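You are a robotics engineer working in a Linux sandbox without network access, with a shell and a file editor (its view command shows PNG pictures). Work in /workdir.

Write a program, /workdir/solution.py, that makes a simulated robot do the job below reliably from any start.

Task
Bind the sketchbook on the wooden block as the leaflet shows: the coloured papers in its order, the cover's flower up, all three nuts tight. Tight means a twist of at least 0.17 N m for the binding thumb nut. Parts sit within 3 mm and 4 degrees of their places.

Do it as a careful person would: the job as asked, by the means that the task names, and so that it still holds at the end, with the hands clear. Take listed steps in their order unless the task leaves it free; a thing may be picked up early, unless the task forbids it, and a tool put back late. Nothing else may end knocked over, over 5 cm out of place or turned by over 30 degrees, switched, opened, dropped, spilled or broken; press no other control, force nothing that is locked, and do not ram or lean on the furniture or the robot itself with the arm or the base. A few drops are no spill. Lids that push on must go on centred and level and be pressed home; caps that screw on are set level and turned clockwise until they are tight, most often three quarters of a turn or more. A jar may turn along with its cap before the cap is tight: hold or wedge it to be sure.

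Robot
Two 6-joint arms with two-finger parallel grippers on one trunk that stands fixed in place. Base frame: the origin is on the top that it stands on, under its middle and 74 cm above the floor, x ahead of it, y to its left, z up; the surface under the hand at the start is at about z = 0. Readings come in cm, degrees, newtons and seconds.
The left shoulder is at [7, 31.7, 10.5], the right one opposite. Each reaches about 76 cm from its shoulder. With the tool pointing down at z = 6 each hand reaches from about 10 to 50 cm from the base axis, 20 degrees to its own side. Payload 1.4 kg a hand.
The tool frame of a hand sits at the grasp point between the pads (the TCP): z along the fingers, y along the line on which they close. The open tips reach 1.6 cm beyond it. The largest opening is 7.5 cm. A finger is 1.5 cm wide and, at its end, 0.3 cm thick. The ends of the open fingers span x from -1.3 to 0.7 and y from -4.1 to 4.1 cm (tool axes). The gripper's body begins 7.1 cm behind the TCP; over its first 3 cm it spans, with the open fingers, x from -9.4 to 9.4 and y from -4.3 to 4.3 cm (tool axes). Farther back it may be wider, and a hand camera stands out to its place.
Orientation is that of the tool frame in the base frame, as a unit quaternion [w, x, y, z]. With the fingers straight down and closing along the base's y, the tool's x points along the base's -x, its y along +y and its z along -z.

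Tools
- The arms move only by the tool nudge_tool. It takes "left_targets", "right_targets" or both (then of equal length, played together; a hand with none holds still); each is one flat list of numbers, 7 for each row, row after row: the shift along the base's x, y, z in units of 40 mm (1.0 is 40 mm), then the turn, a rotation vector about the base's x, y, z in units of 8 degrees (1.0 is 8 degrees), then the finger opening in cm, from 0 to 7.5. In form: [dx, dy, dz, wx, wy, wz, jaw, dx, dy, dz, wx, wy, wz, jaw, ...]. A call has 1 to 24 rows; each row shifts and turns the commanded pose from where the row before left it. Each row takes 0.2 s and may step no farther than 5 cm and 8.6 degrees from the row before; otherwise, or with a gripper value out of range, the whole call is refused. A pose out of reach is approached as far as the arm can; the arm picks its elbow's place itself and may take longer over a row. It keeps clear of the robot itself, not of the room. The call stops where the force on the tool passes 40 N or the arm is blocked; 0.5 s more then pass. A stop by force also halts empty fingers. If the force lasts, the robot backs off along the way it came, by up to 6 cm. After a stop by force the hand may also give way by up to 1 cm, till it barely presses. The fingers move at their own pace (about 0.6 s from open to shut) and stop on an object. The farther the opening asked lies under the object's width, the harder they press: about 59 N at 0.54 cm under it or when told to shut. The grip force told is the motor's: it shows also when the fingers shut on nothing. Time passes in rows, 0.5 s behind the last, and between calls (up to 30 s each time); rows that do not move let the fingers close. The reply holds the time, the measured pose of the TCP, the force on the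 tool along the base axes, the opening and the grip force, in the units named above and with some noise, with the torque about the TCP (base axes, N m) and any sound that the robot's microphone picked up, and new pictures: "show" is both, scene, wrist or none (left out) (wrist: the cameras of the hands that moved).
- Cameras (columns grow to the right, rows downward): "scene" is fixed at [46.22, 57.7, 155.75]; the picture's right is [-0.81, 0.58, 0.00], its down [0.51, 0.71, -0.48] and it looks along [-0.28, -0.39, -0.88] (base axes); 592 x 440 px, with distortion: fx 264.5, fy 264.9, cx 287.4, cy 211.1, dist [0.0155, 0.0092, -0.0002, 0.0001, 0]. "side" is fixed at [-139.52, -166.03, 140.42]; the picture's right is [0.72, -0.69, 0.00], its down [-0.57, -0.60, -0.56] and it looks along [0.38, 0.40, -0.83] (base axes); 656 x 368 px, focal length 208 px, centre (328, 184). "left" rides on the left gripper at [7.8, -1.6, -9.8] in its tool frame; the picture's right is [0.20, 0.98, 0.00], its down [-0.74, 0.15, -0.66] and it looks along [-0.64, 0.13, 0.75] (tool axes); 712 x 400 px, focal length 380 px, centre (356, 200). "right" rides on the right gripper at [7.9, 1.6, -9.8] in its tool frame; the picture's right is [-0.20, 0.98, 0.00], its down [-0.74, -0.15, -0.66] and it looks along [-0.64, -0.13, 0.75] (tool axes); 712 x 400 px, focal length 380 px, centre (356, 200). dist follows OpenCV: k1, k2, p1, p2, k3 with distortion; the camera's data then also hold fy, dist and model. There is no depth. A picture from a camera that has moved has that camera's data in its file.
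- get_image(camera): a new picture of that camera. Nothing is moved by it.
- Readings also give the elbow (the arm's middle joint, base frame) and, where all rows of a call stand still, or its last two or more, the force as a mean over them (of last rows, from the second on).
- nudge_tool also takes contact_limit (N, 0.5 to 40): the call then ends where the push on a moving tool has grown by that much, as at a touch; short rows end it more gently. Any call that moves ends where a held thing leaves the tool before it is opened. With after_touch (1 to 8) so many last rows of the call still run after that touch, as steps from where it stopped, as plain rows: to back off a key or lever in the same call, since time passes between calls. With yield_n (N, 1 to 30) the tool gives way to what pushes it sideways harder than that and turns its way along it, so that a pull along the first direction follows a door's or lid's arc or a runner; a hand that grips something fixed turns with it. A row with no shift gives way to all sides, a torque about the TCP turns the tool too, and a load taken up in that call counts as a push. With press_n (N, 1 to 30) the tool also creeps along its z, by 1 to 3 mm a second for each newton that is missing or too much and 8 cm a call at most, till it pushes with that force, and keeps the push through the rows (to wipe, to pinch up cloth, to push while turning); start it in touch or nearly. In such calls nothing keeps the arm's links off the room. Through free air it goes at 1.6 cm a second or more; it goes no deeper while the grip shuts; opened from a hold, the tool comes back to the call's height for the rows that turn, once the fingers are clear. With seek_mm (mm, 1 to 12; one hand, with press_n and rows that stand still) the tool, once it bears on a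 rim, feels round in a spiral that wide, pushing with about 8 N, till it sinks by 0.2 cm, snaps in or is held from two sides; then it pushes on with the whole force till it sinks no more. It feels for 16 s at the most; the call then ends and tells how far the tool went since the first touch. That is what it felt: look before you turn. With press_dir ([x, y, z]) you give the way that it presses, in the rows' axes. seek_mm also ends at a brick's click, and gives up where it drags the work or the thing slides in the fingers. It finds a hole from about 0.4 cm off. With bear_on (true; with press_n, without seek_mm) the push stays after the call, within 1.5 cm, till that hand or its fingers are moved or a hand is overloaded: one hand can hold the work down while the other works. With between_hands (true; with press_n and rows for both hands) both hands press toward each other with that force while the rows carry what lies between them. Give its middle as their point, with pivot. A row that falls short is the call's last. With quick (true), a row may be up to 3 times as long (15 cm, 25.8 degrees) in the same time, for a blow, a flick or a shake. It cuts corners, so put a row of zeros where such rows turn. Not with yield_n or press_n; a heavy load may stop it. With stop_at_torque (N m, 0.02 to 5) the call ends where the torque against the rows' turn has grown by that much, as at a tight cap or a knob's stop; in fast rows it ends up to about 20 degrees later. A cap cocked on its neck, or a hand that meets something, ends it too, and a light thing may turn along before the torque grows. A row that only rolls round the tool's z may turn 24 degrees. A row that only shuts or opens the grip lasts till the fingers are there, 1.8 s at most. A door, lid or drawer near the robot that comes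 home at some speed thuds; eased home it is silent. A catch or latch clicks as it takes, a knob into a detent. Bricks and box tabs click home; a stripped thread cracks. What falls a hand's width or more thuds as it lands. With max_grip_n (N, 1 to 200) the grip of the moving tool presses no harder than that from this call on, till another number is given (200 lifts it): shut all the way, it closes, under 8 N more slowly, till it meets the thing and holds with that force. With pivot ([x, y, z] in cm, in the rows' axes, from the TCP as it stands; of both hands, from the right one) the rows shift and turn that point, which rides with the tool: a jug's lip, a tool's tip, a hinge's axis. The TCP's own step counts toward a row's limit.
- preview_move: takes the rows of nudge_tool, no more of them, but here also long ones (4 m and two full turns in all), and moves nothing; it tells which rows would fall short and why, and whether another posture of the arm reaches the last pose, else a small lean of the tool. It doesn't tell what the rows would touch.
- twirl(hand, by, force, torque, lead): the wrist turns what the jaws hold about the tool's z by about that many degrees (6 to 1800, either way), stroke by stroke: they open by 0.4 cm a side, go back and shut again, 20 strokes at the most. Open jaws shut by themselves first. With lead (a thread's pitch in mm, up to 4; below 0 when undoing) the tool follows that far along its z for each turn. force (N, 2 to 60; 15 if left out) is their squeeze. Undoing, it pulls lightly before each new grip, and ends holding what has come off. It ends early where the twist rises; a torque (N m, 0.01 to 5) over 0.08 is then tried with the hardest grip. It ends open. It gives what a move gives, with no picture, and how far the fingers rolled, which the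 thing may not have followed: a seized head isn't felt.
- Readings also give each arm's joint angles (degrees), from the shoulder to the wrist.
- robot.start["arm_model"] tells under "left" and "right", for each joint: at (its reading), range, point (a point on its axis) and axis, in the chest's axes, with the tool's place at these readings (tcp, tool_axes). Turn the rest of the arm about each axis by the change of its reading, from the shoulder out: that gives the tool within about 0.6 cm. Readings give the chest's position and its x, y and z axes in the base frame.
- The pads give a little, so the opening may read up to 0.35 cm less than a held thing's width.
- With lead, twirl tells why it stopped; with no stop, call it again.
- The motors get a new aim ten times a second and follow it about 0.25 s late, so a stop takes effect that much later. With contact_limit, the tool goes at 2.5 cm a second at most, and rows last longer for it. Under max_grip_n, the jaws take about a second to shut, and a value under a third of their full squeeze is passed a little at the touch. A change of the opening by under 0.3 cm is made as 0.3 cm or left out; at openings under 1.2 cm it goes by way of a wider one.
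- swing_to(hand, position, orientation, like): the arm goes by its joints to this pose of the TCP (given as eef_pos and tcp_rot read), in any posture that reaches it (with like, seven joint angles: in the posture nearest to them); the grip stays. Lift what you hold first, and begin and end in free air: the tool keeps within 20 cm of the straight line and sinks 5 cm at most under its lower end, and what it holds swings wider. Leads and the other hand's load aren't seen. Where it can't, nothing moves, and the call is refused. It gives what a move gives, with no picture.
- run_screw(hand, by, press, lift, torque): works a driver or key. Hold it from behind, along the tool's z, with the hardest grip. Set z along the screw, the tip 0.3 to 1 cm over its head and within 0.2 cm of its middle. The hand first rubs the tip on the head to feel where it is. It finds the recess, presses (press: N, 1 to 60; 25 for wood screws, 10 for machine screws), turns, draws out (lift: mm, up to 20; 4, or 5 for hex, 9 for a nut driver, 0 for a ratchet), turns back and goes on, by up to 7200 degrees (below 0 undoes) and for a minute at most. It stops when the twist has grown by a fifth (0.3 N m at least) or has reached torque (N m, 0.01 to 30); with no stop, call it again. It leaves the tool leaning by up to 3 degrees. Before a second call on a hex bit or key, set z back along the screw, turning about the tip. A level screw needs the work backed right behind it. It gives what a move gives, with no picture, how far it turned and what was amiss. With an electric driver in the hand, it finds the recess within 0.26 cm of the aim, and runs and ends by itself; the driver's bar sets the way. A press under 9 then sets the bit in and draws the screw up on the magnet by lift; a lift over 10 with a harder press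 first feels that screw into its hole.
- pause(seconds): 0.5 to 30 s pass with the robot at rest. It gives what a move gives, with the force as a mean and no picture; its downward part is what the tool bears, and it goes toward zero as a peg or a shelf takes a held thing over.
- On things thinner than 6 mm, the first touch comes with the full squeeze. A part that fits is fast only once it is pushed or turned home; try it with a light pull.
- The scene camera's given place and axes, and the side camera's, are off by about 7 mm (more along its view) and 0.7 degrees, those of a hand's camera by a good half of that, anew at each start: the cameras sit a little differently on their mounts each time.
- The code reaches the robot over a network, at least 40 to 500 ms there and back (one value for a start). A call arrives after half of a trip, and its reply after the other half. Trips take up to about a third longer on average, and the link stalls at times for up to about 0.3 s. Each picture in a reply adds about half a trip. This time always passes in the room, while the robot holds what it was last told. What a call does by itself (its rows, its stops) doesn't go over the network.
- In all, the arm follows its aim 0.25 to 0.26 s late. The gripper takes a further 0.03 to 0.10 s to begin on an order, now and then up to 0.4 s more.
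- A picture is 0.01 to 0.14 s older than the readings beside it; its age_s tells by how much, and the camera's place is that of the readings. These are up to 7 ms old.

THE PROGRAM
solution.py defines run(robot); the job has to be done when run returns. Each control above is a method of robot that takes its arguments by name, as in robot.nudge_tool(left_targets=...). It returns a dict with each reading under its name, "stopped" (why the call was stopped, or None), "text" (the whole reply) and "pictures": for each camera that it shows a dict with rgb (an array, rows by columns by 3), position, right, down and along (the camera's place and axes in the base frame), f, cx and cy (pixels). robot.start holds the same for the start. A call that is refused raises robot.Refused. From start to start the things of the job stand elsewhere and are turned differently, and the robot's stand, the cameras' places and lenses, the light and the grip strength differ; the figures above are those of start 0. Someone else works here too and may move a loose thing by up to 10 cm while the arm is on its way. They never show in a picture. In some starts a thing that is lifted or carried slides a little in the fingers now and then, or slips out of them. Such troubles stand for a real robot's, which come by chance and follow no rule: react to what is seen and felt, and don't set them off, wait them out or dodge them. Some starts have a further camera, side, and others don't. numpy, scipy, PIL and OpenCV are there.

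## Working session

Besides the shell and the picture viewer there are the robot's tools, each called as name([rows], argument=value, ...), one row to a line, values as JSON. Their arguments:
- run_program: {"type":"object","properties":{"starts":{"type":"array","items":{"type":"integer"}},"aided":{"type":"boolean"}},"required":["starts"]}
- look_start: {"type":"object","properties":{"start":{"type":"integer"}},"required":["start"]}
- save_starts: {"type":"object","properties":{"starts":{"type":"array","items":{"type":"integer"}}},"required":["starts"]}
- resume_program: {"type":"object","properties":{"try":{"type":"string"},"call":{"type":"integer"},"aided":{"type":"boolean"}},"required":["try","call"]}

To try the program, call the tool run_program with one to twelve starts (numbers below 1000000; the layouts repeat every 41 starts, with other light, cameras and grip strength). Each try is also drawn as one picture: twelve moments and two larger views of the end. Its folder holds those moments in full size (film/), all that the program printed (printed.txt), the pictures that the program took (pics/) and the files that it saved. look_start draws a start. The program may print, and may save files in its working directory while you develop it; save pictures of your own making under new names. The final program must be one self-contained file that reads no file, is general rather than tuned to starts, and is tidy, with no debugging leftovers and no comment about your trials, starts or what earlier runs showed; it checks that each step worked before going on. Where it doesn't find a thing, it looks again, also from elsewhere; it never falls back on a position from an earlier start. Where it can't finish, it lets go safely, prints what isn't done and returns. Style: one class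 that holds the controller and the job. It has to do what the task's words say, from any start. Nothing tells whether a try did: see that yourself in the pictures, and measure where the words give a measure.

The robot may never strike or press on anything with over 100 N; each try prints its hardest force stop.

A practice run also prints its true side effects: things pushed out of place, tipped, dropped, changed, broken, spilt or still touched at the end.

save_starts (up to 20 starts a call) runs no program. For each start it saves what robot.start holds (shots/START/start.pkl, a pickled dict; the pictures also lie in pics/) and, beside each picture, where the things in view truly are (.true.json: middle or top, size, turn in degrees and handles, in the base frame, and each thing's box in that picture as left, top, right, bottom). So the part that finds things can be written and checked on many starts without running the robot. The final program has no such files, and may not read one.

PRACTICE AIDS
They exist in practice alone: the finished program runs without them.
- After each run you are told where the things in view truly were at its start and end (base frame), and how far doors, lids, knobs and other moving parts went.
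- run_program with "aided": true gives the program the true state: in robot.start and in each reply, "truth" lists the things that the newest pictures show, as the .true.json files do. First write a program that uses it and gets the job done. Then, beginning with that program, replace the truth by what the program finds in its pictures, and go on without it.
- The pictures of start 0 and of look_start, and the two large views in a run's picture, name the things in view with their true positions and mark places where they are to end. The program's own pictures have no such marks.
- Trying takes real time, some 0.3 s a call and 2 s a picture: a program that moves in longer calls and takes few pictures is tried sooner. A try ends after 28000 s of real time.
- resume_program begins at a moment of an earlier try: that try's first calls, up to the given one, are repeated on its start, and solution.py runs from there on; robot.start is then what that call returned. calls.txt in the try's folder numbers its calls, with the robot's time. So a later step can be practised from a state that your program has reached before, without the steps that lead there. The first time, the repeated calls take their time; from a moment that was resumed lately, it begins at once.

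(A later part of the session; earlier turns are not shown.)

```bash
cd /workdir && cat src/d_control.py
```

```text
class Binder:
    """Drives both arms by sight and does the job."""

    class Failed(Exception):
        """A step could not be done."""

    class Short(Failed):
        """An arm could not follow its rows."""

    def __init__(self, robot):
        self.robot = robot
        self.state = robot.start
        self.opening = {hand: WIDEST for hand in FOOT}
        # Per arm: its foot in the work frame, joint offsets, joint give per N m, and its camera's mount.
        self.prior = {hand: np.r_[np.add(FOOT[hand], (-38, -36, 0)), np.zeros(9), 0, 0.03, 0.03, 0.7, 0.6, 0.6,
                                  np.zeros(6)] for hand in FOOT}
        self.doubt = {hand: np.r_[5, 5, 0.7, np.array([1.2, 1.2, 3]) * DEG, 0.01, 1.5, 1.5, 4, 3, 3,
                                  0.01, 0.15, 0.15, 0.6, 0.6, 0.8, 0.25, 0.25, 0.5, [0.3 * DEG] * 3] for hand in FOOT}
        self.model = {hand: self.prior[hand].copy() for hand in FOOT}
        self.covariance = {hand: np.diag(self.doubt[hand] ** 2) for hand in FOOT}
        self.trim = {hand: np.eye(4) for hand in FOOT}
        self.sightings = {hand: [] for hand in FOOT}
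        self.mounts = {hand: [] for hand in FOOT}
        self.shapes = {"board": board_shape(), "block": BLOCK, "bar": BAR, "strip": STRIP}
        self.shapes.update({name: NUT for name in NUTS})
        self.poses = {"board": np.eye(4), "block": np.eye(4), "strip": STRIP_REST}
        for name, slot in SLOTS.items():
            self.shapes[name] = sheet_shape(thickness(name))
            self.poses[name] = slot_pose(*slot)
        self.held = {}
        self.held_width = {}
        self.last_seen = {}
        self.threaded = []
        self.random = np.random.default_rng(0)

    # Where the arms are.

    def reading(self, hand):
        """The TCP's pose as the motors tell it, from the arm's foot."""
        w, x, y, z = self.state[hand + "_tcp_rot"]
        return motion(np.r_[np.subtract(self.state[hand + "_eef_pos"], FOOT[hand]),
                            Rotation.from_quat([x, y, z, w]).as_rotvec()])

    @staticmethod
    def picture_pose(picture):
        return axes(picture["right"], picture["down"], picture["along"], picture["position"])

    def joints(self, hand):
        return joints_for(self.reading(hand))

    @staticmethod
    def true_links(model, joints):
        return motion(model[:6]) @ link_frames(joints + model[6:12] + model[12:18] * gravity_torques(joints))

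    def true_camera(self, hand, model, joints):
        return self.true_links(model, joints)[..., 6, :, :] @ MOUNT[hand] @ motion(model[18:])

    def tool(self, hand):
        """The TCP's true pose in the work frame."""
        return self.trim[hand] @ self.true_links(self.model[hand], self.joints(hand))[6]

    def solve(self, hand, pose):
        """The joint readings at which the TCP truly has this pose."""
        model = self.model[hand]
        true = joints_for(inverse(self.trim[hand] @ motion(model[:6])) @ pose)
        if np.isnan(true).any():
            return true
        rough = true - model[6:12] - model[12:18] * gravity_torques(true)
        return true - model[6:12] - model[12:18] * gravity_torques(rough)

    def calibrate(self, hand):
        """Refits the arm's model to all its sightings of the board and of its own fingers."""
        joints, cameras, weights = (np.array(part) for part in zip(*self.sightings[hand]))

        def misses(model):
            errors = (weights @ gap(self.true_camera(hand, model, joints), cameras)[..., None])[..., 0]
            errors /= (1 + (errors ** 2).sum(1, keepdims=True) / 20) ** 0.25
            return np.concatenate([errors.ravel(), (model - self.prior[hand]) / self.doubt[hand]]
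                                  + [weight @ (model[18:] - mount) for mount, weight in self.mounts[hand]])

        result = least_squares(misses, self.model[hand], x_scale=self.doubt[hand], max_nfev=8)
        self.model[hand] = result.x
        self.covariance[hand] = inverse(result.jac.T @ result.jac)

    # What is where.

    def pose_of(self, name):
        for hand, (held, in_hand) in self.held.items():
            if held == name:
                return self.tool(hand) @ in_hand
        return self.poses[name]

    def scene(self, without=()):
        names = list(self.poses) + [name for name, _ in self.held.values()]
        return [part for name in dict.fromkeys(names) if name not in without
                for part in placed(self.pose_of(name), self.shapes[name])]

    def balls(self, hand, joints, opening, load):
        """Centres and radii of the balls that cover an arm, its hand and a load, for rows of joint angles."""
        links = self.trim[hand] @ self.true_links(self.model[hand], joints)
        on_hand = hand_balls(hand, opening)
        if load:
            on_hand = np.vstack([on_hand, shape_balls(placed(load[1], self.shapes[load[0]]))])
        centres = [carry(links[:, link], [place]) for link, place, _ in ARM_BALLS]
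        return (np.concatenate(centres + [carry(links[:, 6], on_hand[:, :3])], 1),
                np.r_[[radius for _, _, radius in ARM_BALLS], on_hand[:, 3]])

    def clearance(self, hand, joints, opening=None, load=None, without=(), extra=()):
        """For rows of joint angles, the least distance of the arm from the things, the other arm and itself."""
        other = RIGHT if hand == LEFT else LEFT
        centres, radii = self.balls(hand, joints, self.opening[hand] if opening is None else opening, load)
        things = self.scene(tuple(without) + ((load[0],) if load else ())) + KEEP_OUT + list(extra)
        things += placed(motion(self.model[hand][:6]) @ shift(*-np.array(FOOT[hand])), MAST)
        theirs, their_radii = self.balls(other, self.joints(other)[None], self.opening[other], None)
        points = centres.reshape(-1, 3)
        apart = np.minimum(distances(things, points), (cdist(points, theirs[0]) - their_radii).min(1))
        apart = (apart.reshape(len(joints), -1) - radii)[:, len(FOOT_BALLS):]
        inner, outer = slice(len(FOOT_BALLS + UPPER_BALLS)), slice(len(ARM_BALLS), None)
        own = norm(centres[:, outer, None] - centres[:, None, inner], axis=-1) - radii[outer, None] - radii[inner]
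        return np.minimum(apart.min(1), own.min((1, 2)))

    # Looking.

    def snap(self, hand):
        """A view from a hand's camera, placed by the arm's model."""
        picture = self.robot.get_image(camera=hand)["pictures"][hand]
        read = shift(*-np.array(FOOT[hand])) @ self.picture_pose(picture) @ inverse(MOUNT[hand])
        view = SimpleNamespace(
            hand=hand, joints=joints_for(read), rgb=picture["rgb"], focal=picture["f"], distances=None,
            centre=np.array([picture["cx"], picture["cy"]]) - 0.5, opening=self.state[hand + "_width"],
            image=cv2.GaussianBlur(picture["rgb"].astype(np.float32), (0, 0), 0.6))
        view.camera = self.trim[hand] @ self.true_camera(hand, self.model[hand], view.joints)
        self.mask_hands(view)
        return view

    def mask_hands(self, view):
        hand, other = view.hand, RIGHT if view.hand == LEFT else LEFT
        covered = np.zeros(view.rgb.shape[:2], np.uint8)
        into = inverse(MOUNT[hand] @ motion(self.model[hand][18:]))
        for hull in hand_hulls(view.opening):
            cv2.fillConvexPoly(covered, cv2.convexHull(np.int32(pixels(view, carry(into, hull)))), 1)
        centres, radii = self.balls(other, self.joints(other)[None], self.opening[other], None)
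        for centre, radius in zip(carry(inverse(view.camera), centres[0]), radii):
            if centre[2] > max(radius, 0.5 * norm(centre)):
                size = (radius + 0.5) * view.focal * norm(centre) / centre[2] ** 2
                cv2.circle(covered, tuple(int(k) for k in pixels(view, centre)), int(size), 1, -1)
        covered[[0, -1]] = covered[:, [0, -1]] = 1
        view.free = 1 - cv2.dilate(covered, np.ones((7, 7), np.uint8))
        view.distances = None

    def sight_fingers(self, view):
        """Finds the camera's mount from the outline of the open fingers."""
        mount = MOUNT[view.hand]
        own = SimpleNamespace(**{**vars(view), "camera": mount, "distances": None,
                                 "free": np.pad(np.ones_like(view.free)[5:-5, 5:-5], 5)})
        fit = fit_pose([own], finger_edges(view.opening), np.eye(4), np.r_[0.4, 0.3, 0.45, [0.3 * DEG] * 3],
                       pivot=mount[:3, 3], step=0.15, tries=3000)
        if fit.share > 0.88:
            to_camera = np.kron(np.eye(2), mount[:3, :3].T)
            weight = self.weight(to_camera @ fit.information @ to_camera.T, spread(0.03, 0.05))
            self.mounts[view.hand].append((gap(np.eye(4), inverse(mount) @ inverse(fit.pose) @ mount), weight))
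            self.model[view.hand][18:] = np.median([seen for seen, _ in self.mounts[view.hand]], 0)
            self.mask_hands(view)

    @staticmethod
    def weight(information, floor):
        """Whitening matrix of a fit's pose, with allowance for model errors."""
        covariance = 9 * inverse(information + np.diag(spread(20, 50) ** -2)) + np.diag(floor ** 2)
        return inverse(np.linalg.cholesky(covariance))

    def locate(self, view):
        """Finds the view's camera from the edges of the board and its things, and learns from it."""
        hand, model = view.hand, self.model[view.hand]
        camera = self.true_camera(hand, model, view.joints)
        nudged = [self.true_camera(hand, model + step, view.joints) for step in np.diag(self.doubt[hand] * 1e-3)]
        slopes = gap(camera, np.array(nudged)).T / (self.doubt[hand] * 1e-3)
        doubt = 1.5 * slopes @ self.covariance[hand] @ slopes.T + np.diag(spread(0.12, 0.25) ** 2)
        carried = [name for name, _ in self.held.values()]
        fixed = self.scene(carried)
        in_front = [part for name in carried for part in placed(self.pose_of(name), self.shapes[name])]
        view.camera = camera
        vague = np.sqrt(np.trace(doubt[:3, :3]) + 900 * np.trace(doubt[3:, 3:]))
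        for widen, tries in ((1, 0), (3, 4000))[int(vague > 0.5):] if vague < 1.5 else ((1, 40000),):
            fit = fit_pose([view], fixed, np.eye(4), widen * doubt, in_front, camera[:3, 3], 0.5, tries,
                           (12, 8, 5, 3, 2) if tries else (6, 4, 3, 2))
            view.located = fit.share > (0.6 if vague < 1.5 else 0.72) and fit.matched > 60
            if view.located:
                view.camera = inverse(fit.pose) @ camera
                kept = [seen for seen in self.sightings[hand] if np.abs(seen[0] - view.joints).max() > 3]
                weight = self.weight(fit.information, spread(0.07, 0.15))
                self.sightings[hand] = kept + [(view.joints, view.camera, weight)]
                self.calibrate(hand)
                break
        self.trim[hand] = view.camera @ inverse(self.true_camera(hand, self.model[hand], view.joints))
        return fit

    def look(self, hand):
        view = self.snap(hand)
        if len(self.mounts[hand]) < 4 and view.opening > WIDEST - 0.2:
            self.sight_fingers(view)
        self.locate(view)
        return view

    def sight(self, views, name, doubt, shape=None, expected=None, tries=0, step=0.25):
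        """Fits one thing's pose near where it is expected."""
        fit = partial(fit_pose, views, shape or self.shapes[name], self.pose_of(name) if expected is None else expected,
                      doubt, self.scene([name]), step=step)
        near = fit()
        if not tries:
            return near
        searched = fit(tries=tries)
        return searched if searched.share > near.share + 0.02 else near

    # Moving.

    def play(self, hand, steps, **options):
        """Sends rows of shifts and turns; tells whether all of them ran."""
        for first in range(0, len(steps), 24):
            rows = [np.r_[step[:3] / 4, step[3:] / DEG / 8, self.opening[hand]] for step in steps[first:first + 24]]
            self.state = self.robot.nudge_tool(**{hand + "_targets": np.concatenate(rows).tolist()}, **options)
            if hand in self.held and self.state[hand + "_width"] < self.held_width[hand] / 2:
                raise self.lose(hand)
            if self.state["stopped"]:
                if not {"contact_limit", "stop_at_torque"} & set(options):
                    raise self.Failed("the %s arm was stopped: %s" % (hand, self.state["stopped"]))
                return False
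            if "out of reach" in self.state["text"]:
                raise self.Short("the %s arm fell short" % hand)
        return True

    def step(self, hand, change, pace=1.5, **options):
        """Moves by a shift and a rotation vector, at pace cm a row."""
        count = int(max(norm(change[:3]) / pace, norm(change[3:]) / DEG / min(4 * pace, 7))) + 1
        return self.play(hand, [change / count] * count, **options)

    def way_to(self, hand, pose):
        joints = self.solve(hand, pose)
        if np.isnan(joints).any():
            raise self.Failed("a pose is out of reach")
        return gap(self.reading(hand), link_frames(joints)[6])

    def line(self, hand, pose, pace=1.5, within=0.12, corrections=3, **options):
        """Goes straight to a pose, then makes up for the sag until it is within so many cm."""
        if not self.step(hand, self.way_to(hand, pose), pace, **options):
            return False
        for _ in range(corrections):
            rest = self.way_to(hand, pose)
            if norm(rest[:3]) < within and norm(rest[3:]) < 3.5 * within * DEG:
                break
            self.step(hand, rest, pace)
        return True

    def route(self, hand, goal, wanted):
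        """Corners of a clear path in joint space."""
        start, load, margin = self.joints(hand), self.held.get(hand), wanted
        ends = self.clearance(hand, np.array([start, goal]), load=load) - 0.25

        def clear(a, b):
            count = int(np.abs(b - a).max() / 2.5) + 2
            along = self.random.permutation(np.linspace(a, b, count))
            for joints in np.array_split(along, count // 6 + 1):
                away = np.abs(joints[:, None] - [start, goal]).max(-1)
                if (self.clearance(hand, joints, load=load) < np.minimum(margin, (ends + away / 12).min(1))).any():
                    return False
            return True

        if clear(start, goal):
            return [start, goal]
        reached = {0: [start], 1: [goal]}
        for attempt in range(300):
            margin = wanted * min(1, 1.5 - attempt / 240)
            middle = start + (goal - start) * self.random.uniform(0, 1) + [0, -10, -5, 0, 0, 0]
            via = np.clip(middle + self.random.normal(0, 8 + attempt / 8, 6), LOWEST + 5, HIGHEST - 5)
            if self.clearance(hand, via[None], load=load)[0] < margin:
                continue
            sides = [side for side in reached if clear(reached[side][0], via)]
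            if len(sides) == 2:
                return [start, via, goal]
            for side in sides:
                for other in reached[1 - side][1:][-3:]:
                    if clear(via, other):
                        return [start, other, via, goal] if side else [start, via, other, goal]
                reached[side].append(via)
        raise self.Failed("no clear way for the %s arm" % hand)

    def swing(self, hand, goal, pace=3.5):
        """Goes round everything to these joint angles; takes a wider way where the arm falls short."""
        self.trim[hand] = np.eye(4)
        for margin in (2.0, 3.5, 5.0):
            corners, steps = self.route(hand, np.array(goal, float), margin), []
            for a, b in zip(corners, corners[1:]):
                fine = link_frames(np.linspace(a, b, 21))[:, 6]
                moves = gap(fine[:-1], fine[1:])
                count = int(20 * max(norm(moves[:, :3], axis=1).max() / pace,
                                     norm(moves[:, 3:], axis=1).max() / DEG / (2 * pace))) + 1
                tools = link_frames(np.linspace(a, b, count + 1))[:, 6]
                steps += list(gap(tools[:-1], tools[1:]))
            with suppress(self.Short):
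                return self.play(hand, steps)
        raise self.Failed("the %s arm did not get to its place" % hand)

    def through(self, hand, poses, pace=1.5, **options):
        """Goes through these poses in one go, starting from the first, where the hand is taken to be."""
        joints = np.array([self.solve(hand, pose) for pose in poses])
        if np.isnan(joints).any():
            raise self.Failed("a pose is out of reach")
        readings, steps = link_frames(joints)[:, 6], []
        for change in gap(readings[:-1], readings[1:]):
            count = int(max(norm(change[:3]) / pace, norm(change[3:]) / DEG / 8.3)) + 1
            steps += [change / count] * count
        return self.play(hand, steps, **options)

    def back_off(self, hand, by, pace=1.5):
        self.step(hand, np.r_[-by * self.tool(hand)[:3, 2], 0, 0, 0], pace)

    def lift(self, hand, by, pace=0.8, **options):
        return self.step(hand, np.array([0, 0, by, 0, 0, 0.0]), pace, **options)

    def travel(self, hand, pose, pace=3.5, within=0.3):
        """Goes round everything to this pose."""
        self.trim[hand] = np.eye(4)
        goal = self.solve(hand, pose)
        if joint_room(goal) < 0:
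            raise self.Failed("a pose is out of reach")
        self.swing(hand, goal, pace)
        rest = self.way_to(hand, pose)
        if norm(rest[:3]) > within or norm(rest[3:]) > 3.5 * within * DEG:
            self.line(hand, pose, within=within)

    def jaws(self, hand, opening, **options):
        """Sets the opening and gives the one that was reached."""
        self.opening[hand] = opening
        self.play(hand, [np.zeros(6)] * 2, **options)
        return self.state[hand + "_width"]
```

```bash
cd /workdir && cat src/e_job.py
```

```text
    # What the hands hold.

    def hold_at(self, hand, goal):
        """The TCP's pose that puts what the hand holds at the goal."""
        return goal @ inverse(self.held[hand][1])

    def note_held(self, hand, pose):
        self.held[hand] = (self.held[hand][0], inverse(self.tool(hand)) @ pose)

    def take(self, hand, name):
        self.held[hand] = (name, inverse(self.tool(hand)) @ self.pose_of(name))
        self.held_width[hand] = self.state[hand + "_width"]
        self.poses.pop(name, None)

    def let_go(self, hand, opening, lands=None):
        name = self.held[hand][0]
        self.poses[name] = self.pose_of(name) if lands is None else lands
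        del self.held[hand]
        self.jaws(hand, opening)

    def lose(self, hand):
        name = self.held[hand][0]
        self.last_seen[name] = self.pose_of(name)
        del self.held[hand]
        return self.Failed("the %s slipped out of the %s hand" % (name, hand))

    def forget(self, name):
        self.last_seen[name] = self.poses.pop(name)

    # Getting to know the table.

    def survey_left(self):
        """Finds the board and the loose parts, and calibrates the left arm on the board."""
        self.lift(LEFT, 4, pace=1.5)
        views = []
        for posture in SURVEY[LEFT]:
            self.swing(LEFT, posture)
            views.append(self.look(LEFT))
        if len(self.sightings[LEFT]) < 4:
            raise self.Failed("the left camera did not find the board")
        self.detect(["bar"], views)
        self.detect(NUTS, views)
        self.swing(LEFT, PARKED[LEFT])
        self.prior[RIGHT][:2] = carry(motion(self.model[LEFT][:6]), np.subtract(FOOT[RIGHT], FOOT[LEFT]))[:2]
        self.prior[RIGHT][5] = self.model[LEFT][5]
        self.doubt[RIGHT][:2] = 2.5
        self.model[RIGHT] = self.prior[RIGHT].copy()
        self.covariance[RIGHT] = np.diag(self.doubt[RIGHT] ** 2)

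    def survey_right(self):
        """Calibrates the right arm on the board."""
        self.step(RIGHT, np.array([-2.0, 0, 3.0, 0, 0, 0]))
        for posture in SURVEY[RIGHT]:
            self.swing(RIGHT, posture)
            self.look(RIGHT)
        self.swing(RIGHT, PARKED[RIGHT])
        if len(self.sightings[RIGHT]) < 3:
            raise self.Failed("the right camera did not find the board")

    def candidates(self, name, views, ways, spots):
        """The resting poses that best match the edges in the views, well apart from each other."""
        scene, found = self.scene([name]), []
        spots = spots[distances(scene[1:], spots + [0, 0, 1]) > 0.5]
        visible = [in_sight(view, spots + [0, 0, 1]) for view in views]
        for view, seen in zip(views, visible):
            seen[seen] = ~hidden(scene[1:], view.camera[:3, 3], spots[seen] + [0, 0, 1])
        for way in ways:
            points, directions = outline(self.shapes[name], carry(inverse(way), [0.0, 0, 40]), 1.5)
            poses = np.tile(way, (len(spots), 1, 1))
            poses[:, :3, 3] += spots
            total = np.zeros(len(spots))
            for view, seen in zip(views, visible):
                score = edge_score(view, poses[seen], points, directions, 4 if name in NUTS else 8)
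                total[seen] += np.maximum(score / len(points) - 0.15, 0)
            found += [(total[k], poses[k]) for k in np.argsort(-total)[:300] if total[k] > 0]
        kept = []
        for score, pose in sorted(found, key=lambda option: -option[0]):
            if len(kept) < 8 and all(norm(pose[:2, 3] - other[:2, 3]) > 1.5 for other in kept):
                kept.append(pose)
        return kept

    def detect(self, names, views):
        """Searches the views for parts of one kind and notes where they are."""
        name, views, fits = names[0], [view for view in views if view.located], []
        if name in NUTS:
            doubt, search, share, points = spread(0.2, (8, 8, 0.01)), {}, 0.85, 30
        else:
            doubt, search, share, points = spread(0.5, (5, 5, 3)), {"tries": 1000, "step": 0.5}, 0.75, 60
        fresh = [unexplained(view, self.scene()) for view in views]
        for ways, spots in resting_ways(name):
            for pose in self.candidates(name, fresh, ways, spots):
                near = [view for view in views if in_sight(view, pose[None, :3, 3])[0]]
                fit = near and self.sight(near, name, doubt, expected=pose, **search)
                if fit and fit.share > share and fit.matched > points * min(len(views), 3):
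                    fits.append(fit)
            if fits and name not in NUTS:
                break
        for fit in sorted(fits, key=lambda fit: -fit.share):
            missing = [name for name in names if name not in self.poses]
            known = [self.poses[name][:3, 3] for name in NUTS if name in self.poses]
            if missing and (name not in NUTS or all(norm(fit.pose[:3, 3] - other) > 1.5 for other in known)):
                level = name in NUTS and fit.pose[2, 2] > np.cos(12 * DEG)
                self.poses[missing[0]] = shift(*fit.pose[:3, 3]) if level else fit.pose

    def find(self, name):
        """Looks round for a part, beginning where it was last."""
        def remoteness(posture):
            camera = self.true_camera(LEFT, self.model[LEFT], np.array(posture, float))
            local = carry(inverse(camera), self.last_seen.get(name, np.eye(4))[:3, 3] * [1, 1, 0])
            return norm(local[:2] * [1, 1.8]) / max(local[2], 1)

        views = []
        self.jaws(LEFT, WIDEST)
        for posture in sorted(SURVEY[LEFT], key=remoteness):
            if self.clearance(LEFT, np.array([posture], float))[0] > 1:
                self.swing(LEFT, posture)
                views.append(self.look(LEFT))
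                if len(views) in (2, 4, 7):
                    self.detect([name], views)
                if name in self.poses:
                    return
        self.detect([name], views)
        if name not in self.poses:
            raise self.Failed("the %s was not found" % name)

    # Picking things up from above with the left hand.

    def roomiest(self, options, opening, goals=lambda choice: [], **scene):
        """Of (cost, TCP pose, choice) options, the choice that the left hand can come down on with most room."""
        best, chosen = -99, None
        for cost, tool, choice in sorted(options, key=lambda option: option[0]):
            if -cost < best:
                break
            if joint_room(self.solve(LEFT, tool)) < 2:
                continue
            tools = [tool, shift(0, 0, 0.5) @ tool, tool @ shift(0, 0, -2.5), tool @ shift(0, 0, -APPROACH),
                     shift(0, 0, 4) @ tool]
            joints = np.array([self.solve(LEFT, pose) for pose in tools + goals(choice)])
            room = joint_room(joints).min()
            if room > 2:
                free = self.clearance(LEFT, joints[:5], opening, **scene)
                score = min(room - 8, 0) / 4 + 4 * min(free[1:].min() - 0.55, 0) - cost
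                if free.min() > 0 and score > best:
                    best, chosen = score, choice
        return chosen

    def choose_grasp(self, name, grasps, goals=(), without=(), extra=()):
        """The part's pose, turned in its symmetry, and a grasp that can both fetch it and put it at the goals."""
        pose = self.poses[name]
        options = [(cost, pose @ turn(z=flip) @ grasp, (pose @ turn(z=flip), grasp)) for cost, flip, grasp in grasps]
        options = [option for option in options if abs(option[1][2, 1]) < 0.3 or name not in NUTS]
        return self.roomiest(options, LOOSE[name].opening, lambda choice: [goal @ choice[1] for goal in goals],
                             without=(name, *without), extra=extra)

    def grasp(self, name, grasp):
        """Takes a part where it lies; looks twice on the way, as it may have been moved."""
        part = LOOSE[name]
        doubt = spread((0.3, 0.3, 0.1), (0.3, 0.3, 0.01) if name in NUTS else (1, 1, 2))
        self.jaws(LEFT, part.opening)
        self.travel(LEFT, self.poses[name] @ grasp @ shift(0, 0, -APPROACH))
        for back in (2.2, 0):
            fit = self.sight([self.look(LEFT)], name, doubt, tries=1500, step=0.2)
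            if fit.share < 0.6 or fit.matched < 12:
                self.forget(name)
                break
            self.poses[name] = fit.pose
            self.line(LEFT, fit.pose @ grasp @ shift(0, 0, -back), pace=0.8, within=0.07 + back / 20)
        else:
            if part.width - 0.45 < self.jaws(LEFT, 0, max_grip_n=part.force) < part.width + 0.3:
                self.take(LEFT, name)
                self.lift(LEFT, 4)
                return True
            self.forget(name)
            self.jaws(LEFT, part.opening)
        self.back_off(LEFT, 3)
        return False

    def fetch(self, name, goals=()):
        """Takes a part so that it can be put at the goals; one that lies awkwardly is first moved."""
        for _ in range(6):
            if LEFT in self.held:
                return
            if name not in self.poses:
                self.find(name)
            choice = self.choose_grasp(name, LOOSE[name].fitting, goals)
            if choice and choice[0][2, 2] > 0.96:
                self.poses[name] = choice[0]
                self.grasp(name, choice[1])
            else:
                self.set_aside(name)
        if LEFT not in self.held:
            raise self.Failed("the %s could not be picked up" % name)

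    def set_aside(self, name):
        """Moves a part to a free place on the board, where it stands upright."""
        choice = self.choose_grasp(name, LOOSE[name].moving)
        if choice is None:
            self.forget(name)
            raise self.Failed("there is no way to grasp the " + name)
        self.poses[name] = choice[0]
        if self.grasp(name, choice[1]):
            self.put_down()

    def put_down(self):
        name, in_hand = self.held[LEFT]
        part, things, options = LOOSE[name], self.scene([name, "board"]) + board_shape()[1:], []
        room = distances(things, np.array([(x, y, 2) for x, y in SPARE_PLACES]))
        for k in np.argsort(-room)[:4]:
            for lean in part.leans:
                height = part.under * np.cos(lean * DEG) + part.half * abs(np.sin(lean * DEG)) + BOARD_TOP + 0.1
                for yaw in range(-180, 180, 20):
                    level = shift(*SPARE_PLACES[k], 0) @ turn(z=yaw)
                    goal = shift(0, 0, height) @ level @ turn(y=lean)
                    tool = goal @ inverse(in_hand)
                    cost = abs(lean) / 10 + 5 * (1 + tool[2, 2]) + max(10 - room[k], 0) / 2
                    options.append((cost, tool, (goal, shift(0, 0, BOARD_TOP + part.under) @ level)))
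        choice = self.roomiest(options, part.opening, without=[name])
        if choice is None:
            raise self.Failed("there is no free place for the " + name)
        self.travel(LEFT, self.hold_at(LEFT, shift(0, 0, 3) @ choice[0]), pace=2.5)
        self.note_held(LEFT, self.watch_held(0.2, 3))
        self.line(LEFT, self.hold_at(LEFT, shift(0, 0, 0.5) @ choice[0]), pace=0.6)
        self.lift(LEFT, -0.55, pace=0.2)
        self.let_go(LEFT, part.opening, choice[1])
        self.back_off(LEFT, 4)
        fit = self.sight([self.look(LEFT)], name, spread((0.6, 0.6, 0.05), (1, 1, 0.01 if name in NUTS else 4)), tries=3000)
        self.poses[name] = fit.pose
        if fit.share < 0.6:
            self.forget(name)

    def align(self, hand, goal, watch, within, lever=PITCH, rounds=6):
        """Brings what the hand holds to the goal; watch gives the pose at which it is seen."""
        for attempt in range(rounds + 1):
            pose = watch()
            self.note_held(hand, pose)
            rest = gap(pose, goal)
            off = np.abs(rest[:2]).max() + lever * abs(rest[5])
            if off < within and abs(rest[2]) < 0.15 or attempt == rounds or norm(rest[:2]) > 3:
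                break
            way = self.way_to(hand, self.hold_at(hand, goal))
            self.step(hand, way * (1 if norm(rest[:3]) > 0.3 else 0.7), pace=0.6)
        if off > 0.6:
            raise self.Failed("the %s could not be lined up" % self.held[hand][0])

    def slip_on(self, hand, goal, watch, holes_at):
        """Lowers a part over the posts' tips; where it stays on them, it feels round in small circles."""
        tips = carry(self.poses["bar"], [0, 0, POST_TOP])[2]
        self.line(hand, self.hold_at(hand, goal), pace=0.25, corrections=0)
        for radius in (0.2, 0.35, 0):
            pose = watch()
            self.note_held(hand, pose)
            if carry(pose, holes_at)[2] < tips - 0.25:
                return
            if radius:
                angles = np.linspace(0, 2 * np.pi, 11)
                circle = np.vstack([(0, 0), radius * np.c_[np.cos(angles), np.sin(angles)], (0, 0)])
                self.step(hand, gap(pose, goal) * [1, 1, 0, 0, 0, 1])
                self.play(hand, [np.r_[change, 0, 0, 0, 0] for change in np.diff(circle, axis=0)])
        raise self.Failed("the %s did not go over the posts" % self.held[hand][0])

    def sight_widely(self, view, name, doubt, wide, least, shape=None, step=0.2):
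        """A part's pose; it is sought more widely where it is not plainly seen at the expected place."""
        fit = self.sight([view], name, doubt, shape, tries=2000, step=step)
        if fit.share < 0.7:
            wider = self.sight([view], name, wide, shape, tries=10000, step=step)
            fit = wider if wider.share > fit.share + 0.12 else fit
        if fit.share < least:
            raise self.Failed("the %s is not seen where it should be" % name)
        return fit.pose

    def watch_held(self, along, about_):
        """Where the left camera sees the part in the left hand; it may have slid in the fingers."""
        name = self.held[LEFT][0]
        turns = np.array([1, 1, 0.01 if name in NUTS else 1])
        return self.sight_widely(self.look(LEFT), name, spread(along, about_ * turns), spread(0.4, 8 * turns), 0.45)

    def watch_posts(self):
        """Looks down on the block and notes where the posts' tips are."""
        self.travel(LEFT, WATCH @ inverse(MOUNT[LEFT]))
        self.jaws(LEFT, WIDEST)
        view = self.look(LEFT)
        self.poses["bar"] = SEAT
        self.poses["bar"] = self.sight_widely(view, "bar", spread((0.12, 0.12, 0.01), (0.01, 0.01, 0.5)),
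                                              spread((0.6, 0.15, 0.01), (0.01, 0.01, 1)), 0.4, TIPS, 0.06)
        return view

    # The post bar.

    def seat_bar(self):
        self.fetch("bar", [SEAT, shift(0, 0, 3) @ SEAT])
        self.travel(LEFT, self.hold_at(LEFT, shift(0, 0, 3) @ SEAT), pace=2.5)
        self.align(LEFT, shift(0, 0, 1.5) @ SEAT, partial(self.watch_held, 0.3, 2), 0.15)
        self.align(LEFT, shift(0, 0, 0.65) @ SEAT, partial(self.watch_held, 0.1, 0.5), 0.06)
        self.lift(LEFT, -0.9, pace=0.15)
        self.let_go(LEFT, LOOSE["bar"].opening, SEAT)
        self.back_off(LEFT, 4)
        fit = self.sight([self.look(LEFT)], "bar", spread(0.2, 2), tries=1500)
        self.poses["bar"] = fit.pose
        rest = gap(SEAT, fit.pose)
        if fit.share < 0.55:
            self.forget("bar")
        if fit.share < 0.55 or norm(rest[:2]) > 0.3 or rest[2] > 0.2 or norm(rest[3:]) > 3 * DEG:
            raise self.Failed("the bar does not sit in its groove")

    def clear_nuts(self):
        """Moves the nuts that the finished stack would put out of reach."""
        for name in NUTS:
            if (name in self.poses and self.choose_grasp(name, LOOSE[name].moving)
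                    and not self.choose_grasp(name, LOOSE[name].fitting, without=ORDER, extra=FINISHED)):
                self.set_aside(name)
                if name not in self.poses:
                    self.find(name)
                    raise self.Failed("the %s was not where it had been" % name)

    # The covers and papers.

    def draw_sheet(self, name):
        """The left hand lifts a sheet out of the rack by its inner top corner."""
        self.poses[name] = slot_pose(*SLOTS[name])
        self.jaws(LEFT, SHEET_OPENING)
        self.travel(LEFT, self.poses[name] @ LEFT_GRASP @ shift(0, 0, -APPROACH))
        fit = self.sight([self.look(LEFT)], name, spread((0.02, 0.05, 0.15), (0.3, 1.5, 0.1)))
        if fit.share < 0.5:
            raise self.Failed("the %s is not in its rack" % name)
        self.poses[name] = fit.pose
        self.line(LEFT, fit.pose @ LEFT_GRASP, pace=1)
        if self.jaws(LEFT, 0, max_grip_n=200) < thickness(name) / 3:
            self.jaws(LEFT, SHEET_OPENING)
            self.back_off(LEFT, APPROACH)
            raise self.Failed("the left hand missed the " + name)
        self.take(LEFT, name)
        foot = carry(fit.pose, [SHEET_WIDTH / 2, 0, 0])
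        way = [shift(0, 0, up) @ about(foot, [0, 0, 0, 0, -lean * DEG, 0]) @ fit.pose
               for up, lean in ((0, 0), (1.9, 1), (3.8, 2), (6, 11), (10, 18), (15.5, 30))]
        self.through(LEFT, [self.hold_at(LEFT, pose) for pose in way], pace=1.2)

    def pass_sheet(self, name):
        """The right hand takes the sheet over by the edge that will overhang the block."""
        self.travel(LEFT, self.hold_at(LEFT, HANDOVER), pace=2.5)
        self.jaws(RIGHT, SHEET_OPENING)
        self.travel(RIGHT, self.pose_of(name) @ SHEET_VIEW, within=1)
        fit = self.sight([self.look(RIGHT)], name, spread(0.6, 3), tries=3000)
        if fit.share < 0.5:
            raise self.Failed("the %s is not seen in the left hand" % name)
        self.note_held(LEFT, fit.pose)
        self.travel(RIGHT, fit.pose @ RIGHT_GRASP @ shift(0, 0, -5))
        self.line(RIGHT, fit.pose @ RIGHT_GRASP, pace=1, within=0.2)
        if self.jaws(RIGHT, 0) < thickness(name) / 3:
            self.jaws(RIGHT, SHEET_OPENING)
            self.back_off(RIGHT, 5)
            raise self.Failed("the right hand missed the " + name)
        self.take(RIGHT, name)
        del self.held[LEFT]
        self.jaws(LEFT, SHEET_OPENING)
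        self.back_off(LEFT, 4.5)

    def watch_sheet(self, name, along, about_):
        shape = self.shapes[name] + holes(SHEET_HOLES, thickness(name))
        return self.sight_widely(self.snap(LEFT), name, spread(along, about_), spread(1, 6), 0.45, shape, 0.25)

    def thread_sheet(self, name, stack):
        """The right hand slips the sheet over the posts while the left camera watches from above."""
        self.watch_posts()
        bar, thick = self.poses["bar"], thickness(name)
        tips = carry(bar, [0, 0, POST_TOP])[2]
        drop = np.clip(tips - 1 - thick - stack, 0.2, 1.2)
        tilt = np.arcsin((1.55 - drop) / (SHEET_WIDTH / 2 + SHEET_HOLES)) / DEG
        closely = partial(self.watch_sheet, name, 0.15, 0.7)

        def over(posts, height, lean=tilt):
            return shift(0, 0, height + thick / 2 - posts[2, 3]) @ posts @ turn(y=lean) @ shift(-SHEET_HOLES, 0, 0)

        self.travel(RIGHT, self.hold_at(RIGHT, over(bar, tips + 3)), pace=2.5)
        self.align(RIGHT, over(bar, tips + 1.2), partial(self.watch_sheet, name, 0.6, 3), 0.3)
        self.align(RIGHT, over(bar, tips + 0.35), closely, 0.07)
        self.slip_on(RIGHT, over(bar, tips - 0.8), closely, [SHEET_HOLES, 0, -thick / 2])
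        for height in np.linspace(tips - 0.8, stack + drop, int((tips - 0.8 - stack - drop) / 1.2) + 2)[1:]:
            self.line(RIGHT, self.hold_at(RIGHT, over(SEAT, height)), pace=0.3, corrections=0)
            self.note_held(RIGHT, closely())
        self.threaded.append(name)
        self.let_go(RIGHT, thick + 0.7, over(SEAT, stack, 0))

    def leave_sheet(self):
        """Draws the right hand out from under the sheet, turning it away from the left arm's foot."""
        tool = self.tool(RIGHT)
        ends = [shift(-2.8, -3.1, 0) @ about(carry(tool, [0, 0, FINGERTIP]), [0, 0, 0, 0, 0, yaw * DEG]) @ tool
                for yaw in (0, 8, 16)]
        free = self.clearance(RIGHT, np.array([self.solve(RIGHT, end) for end in ends]), without=ORDER + ("stack",))
        end = ends[np.argmax(np.minimum(free, 1))]
        self.through(RIGHT, [tool, end, shift(0, -0.5, 4) @ end], pace=0.6)

    def lay_sheet(self, name):
        stack = BLOCK_TOP + sum(thickness(below) for below in ORDER[:ORDER.index(name)])
        if name not in self.threaded:
            if not self.held:
                self.draw_sheet(name)
            if LEFT in self.held:
                self.pass_sheet(name)
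            else:
                self.travel(RIGHT, self.hold_at(RIGHT, HANDOVER), pace=2.5)
            self.thread_sheet(name, stack)
            self.leave_sheet()
        self.swing(RIGHT, PARKED[RIGHT])
        pose, top = self.watch_sheet(name, (0.15, 0.15, 0.2), (0.5, 1.5, 0.5)), stack + thickness(name)
        if carry(pose, [SHEET_HOLES, 0, thickness(name) / 2])[2] > top + 0.5:
            self.poses[name] = pose
            self.tamp(top)
            raise self.Failed("the %s had not slid down" % name)
        del self.poses[name]
        self.poses["stack"] = shift(pose[0, 3], pose[1, 3], (BLOCK_TOP + top) / 2) @ turn(z=heading(pose))
        self.shapes["stack"] = sheet_shape(top - BLOCK_TOP)

    def tamp(self, top):
        """Pushes whatever hangs on the posts down with the shut left fingers."""
        self.jaws(LEFT, 0.3)
        for y in (-PITCH / 2, PITCH / 2):
            above = shift(GROOVE_X, y, STACK_TOP + 2.5) @ pinch(0, 10, 0)
            self.travel(LEFT, above)
            self.lift(LEFT, top - STACK_TOP - 2.7, pace=0.3, contact_limit=10)
            self.line(LEFT, above)
        self.watch_posts()

    # The spine strip.

    def lay_strip(self):
        if "strip" not in self.threaded:
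            self.thread_strip()
        fit = self.sight([self.watch_posts()], "strip", spread((0.1, 0.1, 0.15), 0.5))
        if fit.share < 0.6:
            self.threaded.remove("strip")
            self.forget("strip")
            raise self.Failed("the strip does not lie on the cover")
        self.poses["strip"] = fit.pose

    def thread_strip(self):
        if LEFT not in self.held:
            self.watch_posts()
        bar = self.poses["bar"]
        tips = carry(bar, [0, 0, POST_TOP])[2]

        def over(height):
            return shift(0, 0, height + STRIP_THICK / 2 - bar[2, 3]) @ bar @ turn(y=-4)

        closely = partial(self.watch_held, 0.1, 0.5)
        self.fetch("strip", [over(STACK_TOP), over(tips + 2)])
        self.travel(LEFT, self.hold_at(LEFT, over(tips + 2)), pace=2.5)
        self.align(LEFT, over(tips + 1), partial(self.watch_held, 0.3, 2), 0.2)
        self.align(LEFT, over(tips + 0.3), closely, 0.07)
        self.slip_on(LEFT, over(STACK_TOP + 0.2), closely, [0, 0, -STRIP_THICK / 2])
        self.threaded.append("strip")
        self.let_go(LEFT, 3.2, over(STACK_TOP) @ turn(y=4))
        self.back_off(LEFT, 3)

    # The nuts.

    def start_nut(self, name, post):
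        """Sets a nut on a post's tip and gives it a first turn."""
        tip = carry(self.poses["bar"], [0, post, POST_TOP])
        on_tip = shift(*tip) @ shift(0, 0, NUT_HEIGHT / 2) @ turn(z=NUT_START)
        self.fetch(name, [on_tip @ shift(0, 0, 2), on_tip @ turn(z=STROKE_END - NUT_START)])
        self.travel(LEFT, self.hold_at(LEFT, shift(0, 0, 2) @ on_tip), pace=2.5)
        self.align(LEFT, shift(0, 0, 1) @ on_tip, partial(self.watch_held, 0.15, 1), 0.2, 0)
        self.align(LEFT, shift(0, 0, 0.4) @ on_tip, partial(self.watch_held, 0.08, 0.3), 0.06, 0)
        self.lift(LEFT, -0.8, pace=0.1)
        tool, self.poses[name] = self.tool(LEFT), shift(0, 0, -0.35) @ on_tip
        del self.held[LEFT]
        self.through(LEFT, [about(tip, [0, 0, 0, 0, 0, yaw * DEG]) @ tool
                            for yaw in np.linspace(0, STROKE_END - NUT_START, 14)], press_n=2, press_dir=[0, 0, -1])
        self.jaws(LEFT, NUT_OPENING)
        fit = self.sight([self.look(LEFT)], name, spread(0.15, (2, 2, 0.01)), tries=1500, step=0.12)
        self.poses[name] = fit.pose
        rest = gap(on_tip, fit.pose)
        if fit.share < 0.55 or norm(rest[:2]) > 0.3 or rest[2] > -0.05 or norm(rest[3:5]) > 8 * DEG:
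            if fit.share < 0.55:
                self.forget(name)
            raise self.Failed("the %s did not take to its post" % name)

    def on_nut(self, name, yaw):
        """The TCP's pose for turning a nut that sits on its post."""
        return shift(*self.poses[name][:2, 3], STACK_TOP + STRIP_THICK + NUT_HEIGHT / 2 + 0.05) @ turn(z=yaw) @ NUT_GRASP

    def turn_nut(self, name, start, end, **options):
        """Swings the hand about the nut's axis from one heading to another."""
        yaws = np.linspace(start, end, int(abs(end - start) / 8) + 2)
        return self.through(LEFT, [self.on_nut(name, yaw) for yaw in yaws], **options)

    def hand_yaw(self):
        return heading(self.tool(LEFT) @ inverse(NUT_GRASP))

    def regrip(self, name, force):
        self.jaws(LEFT, NUT_OPENING)
        if norm(gap(self.tool(LEFT), self.on_nut(name, 0))[:3]) > 2:
            self.travel(LEFT, self.on_nut(name, 0) @ shift(0, 0, -2.5))
            self.line(LEFT, self.on_nut(name, 0), pace=0.6, corrections=0)
        self.turn_nut(name, self.hand_yaw(), STROKE_START)
        self.line(LEFT, self.on_nut(name, STROKE_START), within=0.1, corrections=1)
        if self.jaws(LEFT, 0, max_grip_n=force) < 1.9:
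            raise self.Failed("the fingers missed the " + name)

    def tighten(self, name):
        for _ in range(18):
            self.regrip(name, LOOSE[name].force)
            if not self.turn_nut(name, STROKE_START, STROKE_END, stop_at_torque=0.12):
                break
        self.jaws(LEFT, NUT_OPENING)
        self.back_off(LEFT, 3)

    # The whole job.

    def steps(self):
        steps = [("survey", self.survey_left), ("survey", self.survey_right), ("post bar", self.seat_bar),
                 ("clearing the nuts", self.clear_nuts)]
        steps += [(name, partial(self.lay_sheet, name)) for name in ORDER] + [("spine strip", self.lay_strip)]
        for name, post in zip(NUTS, POSTS):
            steps += [(name, partial(self.start_nut, name, post)), ("tightening " + name, partial(self.tighten, name))]
        return steps

    def recover(self):
        """Opens empty fingers and raises a hand that is close to something."""
        for hand in FOOT:
            if hand not in self.held and self.opening[hand] < 0.5:
                self.jaws(hand, self.state[hand + "_width"] + 1)
            if self.clearance(hand, self.joints(hand)[None], load=self.held.get(hand))[0] < 1:
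                with suppress(self.Short):
                    self.lift(hand, 3.5)

    def attempt(self, step):
        for tries_left in (3, 2, 1, 0):
            try:
                return step()
            except self.Failed as trouble:
                print("Trouble: %s." % trouble)
                self.recover()
                if not tries_left:
                    raise

    def withdraw(self):
        """Lowers whatever is still held on to what lies below, and takes the hands away."""
        for hand in (RIGHT, LEFT):
            with suppress(self.Failed, self.robot.Refused):
                if hand in self.held:
                    for _ in range(4):
                        self.lift(hand, -max(self.clearance(hand, self.joints(hand)[None], load=self.held[hand])[0], 0))
                    self.let_go(hand, self.state[hand + "_width"] + 1)
                    self.back_off(hand, 4)
                self.swing(hand, PARKED[hand])

    def work(self):
        steps = self.steps()
        try:
            while steps:
                self.attempt(steps[0][1])
                del steps[0]
        except (self.Failed, self.robot.Refused) as trouble:
            print("Stopped, as %s. Not done: %s." % (trouble, ", ".join(title for title, _ in steps)))
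        self.withdraw()


def run(robot):
    Binder(robot).work()
```

```bash
cd /workdir && cat solution.py devrun.py ed.py build.sh h2.py; ls runs
```

```text
import sys; sys.path.insert(0,'/workdir')
from devrun import *
class A(Dev):
    def nutyaw(s,name):
        s.robot.get_image(camera=LEFT); c=s.poses[name][:3,3]+s.B()
        t=[t for t in s.tr(name) if norm(np.array(t['centre'])-c)<1.5]
        return t[0]['yaw'] if t else None
    def tighten(s,name):
        for k in range(18):
            s.regrip(name,25)
            if not s.turn_nut(name,STROKE_START,STROKE_END,stop_at_torque=.12): break
        s.log('TIGHT',name,'stroke',k,'yaw %.0f'%s.hand_yaw(),s.trs(name))
        i=NUTS.index(name); done=False
        for rep in range(3):
            s.regrip(name,(25,45,200)[i]); y=STROKE_START; out=[(round(s.hand_yaw()),s.state['left_ft_torque'][2],s.nutyaw(name))]
            for j in range(14):
                s.turn_nut(name,y,y-10); y-=10; t=s.state['left_ft_torque'][2]; out.append((round(s.hand_yaw()),t)+((s.nutyaw(name),) if j%4==3 else ()))
                if t>(.35,.55,.9)[i]: done=True; break
            s.log('RAMP',name,out,s.nutyaw(name),s.stat(LEFT))
            if done: break
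        s.jaws(LEFT,3.4); s.sight([s.look(LEFT)],name,spread(0.15,(3,3,0.01)),step=.12)
        s.back_off(LEFT,3)
def run(robot):
    s=A(Proxy(robot))
    try: s.work()
    except Exception: traceback.print_exc(limit=-3,file=sys.stdout)
    print('t',s.robot.t,'cpu',time.process_time())
import sys,pickle,time,os,traceback
from devtools import *
class Abort(Exception): pass
class Proxy:
    cap=2300
    def __init__(s,robot,n=0):
        s.r=robot; s.start=robot.start; s.Refused=robot.Refused; s.n=n; s.truth={}; s.f=open('dev.log','w'); s.upd(robot.start); s.t=0
    def upd(s,r):
        if r.get('truth'): s.last=r['truth']
    def log(s,*a): print('%3d'%s.n,*a,file=s.f,flush=True)
    def __getattr__(s,k):
        fn=getattr(s.r,k)
        def call(**kw):
            try: r=fn(**kw)
            except Exception as e: s.log('REFUSED',k,e); raise
            s.n+=1; s.upd(r); s.t=r.get('t',s.t)
            extra=[l for l in r.get('text','').split('\n') if l and not l.startswith(('t:','left_','right_','chest','head','stops so far','stopped in'))] if k!='get_image' else []
            if r.get('stopped') or extra: s.log('  !!',k,r.get('stopped'),extra)
            if s.t>getattr(s,'cap',2300): raise Abort('time')
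            return r
        return call
class Dev(Binder):
    def log(s,*a): s.robot.log(*a)
    def tr(s,name):
        key={'bar':'post bar','strip':'spine strip','block':'binding block'}.get(name,'binding thumb nut' if 'nut' in name else name+' block' if 'paper' in name else name)
        return [t for t in getattr(s.robot,'last',[]) if t['name']==key]
    def B(s):
        if not hasattr(s,'_B'): t=s.tr('block')[0]['centre']; s._B=np.array([t[0],t[1],0])
        return s._B
    def trs(s,name):
        try: return ' truth '+' '.join('%s y%.0f t%.0f'%(np.array(t['centre'])-s.B(),t['yaw'],t['tilt']) for t in s.tr(name)) if s.tr(name) else ''
        except Exception: return ''
    def snap(s,hand):
        v=super().snap(hand); v.n=s.robot.n; s.keep(v); return v
    def keep(s,v):
        os.makedirs('views',exist_ok=True)
        pickle.dump(dict(view={k:x for k,x in vars(v).items() if k not in('image','distances','rgb','free')},poses={n:s.pose_of(n) for n in list(s.poses)+[h[0] for h in s.held.values()]},model=s.model[v.hand],truth=getattr(s.robot,'last',None),free=np.packbits(v.free)),open('views/%04d.pkl'%v.n,'wb'))
    def locate(s,v):
        c=v.camera; f=super().locate(v); s.log('locate',v.hand,'%.2f %d'%(f.share,f.matched),'' if v.located else 'NO',f6(gap(c,v.camera))); s.keep(v); return f
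    def sight(s,views,name,doubt,shape=None,expected=None,**kw):
        if getattr(s,'quiet',0): return super().sight(views,name,doubt,shape,expected,**kw)
        e=s.pose_of(name) if expected is None else expected; f=super().sight(views,name,doubt,shape,expected,**kw); v=views[-1]
        s.log('sight',name,'%.2f %d'%(f.share,f.matched),'at',f6(gap(np.eye(4),f.pose)),'d',f6(gap(e,f.pose))+s.trs(name)); s.keep(v)
        os.makedirs('ov',exist_ok=True); im=overlay(v,shape or s.shapes[name],f.pose,s.scene([name]),s=2,step=.3); cv2.imwrite('ov/%04d_%s.jpg'%(v.n,name.replace(' ','_')),im); return f
    def detect(s,names,views):
        s.quiet=1; t=time.process_time(); super().detect(names,views); s.quiet=0
        s.log('detect',len(views),'%.0fs'%(time.process_time()-t),[(n,f6(gap(np.eye(4),s.poses[n])) if n in s.poses else None) for n in names],s.trs(names[0]))
    def attempt(s,step):
        def logged():
            try: return step()
            except s.Failed as e:
                s.log('TROUBLE',e); s.nt=getattr(s,'nt',0)+1
                if s.nt>7: raise Abort('troubles')
                raise
        super().attempt(logged); s.mark(getattr(step,'args',[getattr(step,'__name__','')])[0])
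    def through(s,h,P,*a,**k):
        r=super().through(h,P,*a,**k); s.log(' through',h,len(P),'err',f6(gap(P[-1],s.tool(h))),s.stat(h),'g',s.state[h+'_gripper_force']); return r
    def stat(s,h): return 'F%s T%s w%.2f'%(np.round(s.state[h+'_contact_force'],0),np.array(s.state[h+'_ft_torque']),s.state[h+'_width'])
    def line(s,h,pose,*a,**k):
        s.inl=1; r=super().line(h,pose,*a,**k); s.inl=0; s.log(' line',h,pose[:3,3],'err',f6(gap(pose,s.tool(h))),s.stat(h),'room %.0f'%joint_room(s.joints(h))); return r
    def step(s,h,c,*a,**k):
        t=s.tool(h); r=super().step(h,c,*a,**k)
        if not getattr(s,'inl',0): s.log(' step',h,f6(c),'went',f6(gap(t,s.tool(h))),s.stat(h))
        return r
    def route(s,h,g,*a,**k):
        t=time.time(); r=super().route(h,g,*a,**k); s.log(' route',h,len(r)-2,'vias to',g.round(),'%.1fs'%(time.time()-t)); return r
    def jaws(s,h,o,**k):
        r=super().jaws(h,o,**k); s.log(' jaws',h,o,s.stat(h),'g',s.state[h+'_gripper_force']); return r
    def mark(s,tag):
        s.log('MARK',tag,'t',s.robot.t)
        pickle.dump({k:v for k,v in vars(s).items() if k!='robot'},open('state_%d.pkl'%s.robot.n,'wb'))
    @classmethod
    def resume(c,robot,run,n):
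        s=c.__new__(c); s.__dict__.update(pickle.load(open('/workdir/runs/%s/state_%d.pkl'%(run,n),'rb'))); s.robot=Proxy(robot,n)
        if 'left_eef_pos' in robot.start: s.state=robot.start
        return s
def sub(f,a,b,n=1):
    s=open(f).read(); assert s.count(a)>=1,(f,a); open(f,'w').write(s.replace(a,b,n))
def cut(f,a,b,new):
    s=open(f).read(); i=s.index(a); j=s.index(b,i) if b else len(s); open(f,'w').write(s[:i]+new+s[j:])
A,B_,C,D,E=('src/%s.py'%n for n in ('a_geometry','b_vision','c_world','d_control','e_job'))
cd /workdir && cat src/a_geometry.py src/b_vision.py src/c_world.py src/d_control.py src/e_job.py > job.py
from h1 import *
import time,sys
st0=pickle.load(open('shots/0/start.pkl','rb'))
def binder():
    b=Binder(Fake(st0)); b.shapes['nut 1']=NUT; return b
if __name__=='__main__':
  name=sys.argv[1]; nut='nut' in name
  for st in (21,24,38,12,5,17,13,14,31,8,33,40):
    vs=views(st); b=binder(); T=[t for t in truth(vs) if t[0]==name[:3]]; t0=time.process_time()
    us=[unexplained(v,b.scene()) for v in vs]; t1=time.process_time(); out=[]
    for g,(ways,spots) in enumerate(resting_ways(name)):
      best=[]
      for i,p in enumerate(b.candidates(name,us,ways,spots)):
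        V=[v for v in vs if in_sight(v,p[None,:3,3])[0]]
        f=fit_pose(V,b.shapes[name],p,spread(.2,(8,8,.01)) if nut else spread(.5,(5,5,3)),b.scene([name]),step=.25 if nut else .5,tries=0 if nut else 1000)
        c=carry(f.pose,[0,0,2.15 if name=='bar' else 0]); d=min(norm(c-t[1]) for t in T)
        if d<1.5 or f.share>.72: out.append('%sg%d#%d:%.2f/%d'%('*%.1f:'%d if d<1.5 else '',g,i,f.share,f.matched))
        if d<.5 and f.share>.75: best=1
      if best and not nut: break
    print(st,'%.1f+%.1fs'%(t1-t0,time.process_time()-t1),' '.join(out))
004_start2
005_start0
006_start2
007_start10
007_start2
007_start4
008_start2
009_start10
009_start2
009_start4
010_start10
011_start2
012_start2
013_start2
014_start2
015_start12
015_start13
015_start14
015_start17
015_start21
015_start24
015_start31
015_start33
015_start38
015_start40
015_start5
015_start8
016_start46
016_start49
016_start53
016_start54
016_start55
016_start56
016_start58
016_start62
016_start65
016_start72
016_start74
016_start79
017_start46
018_start46
018_start53
```

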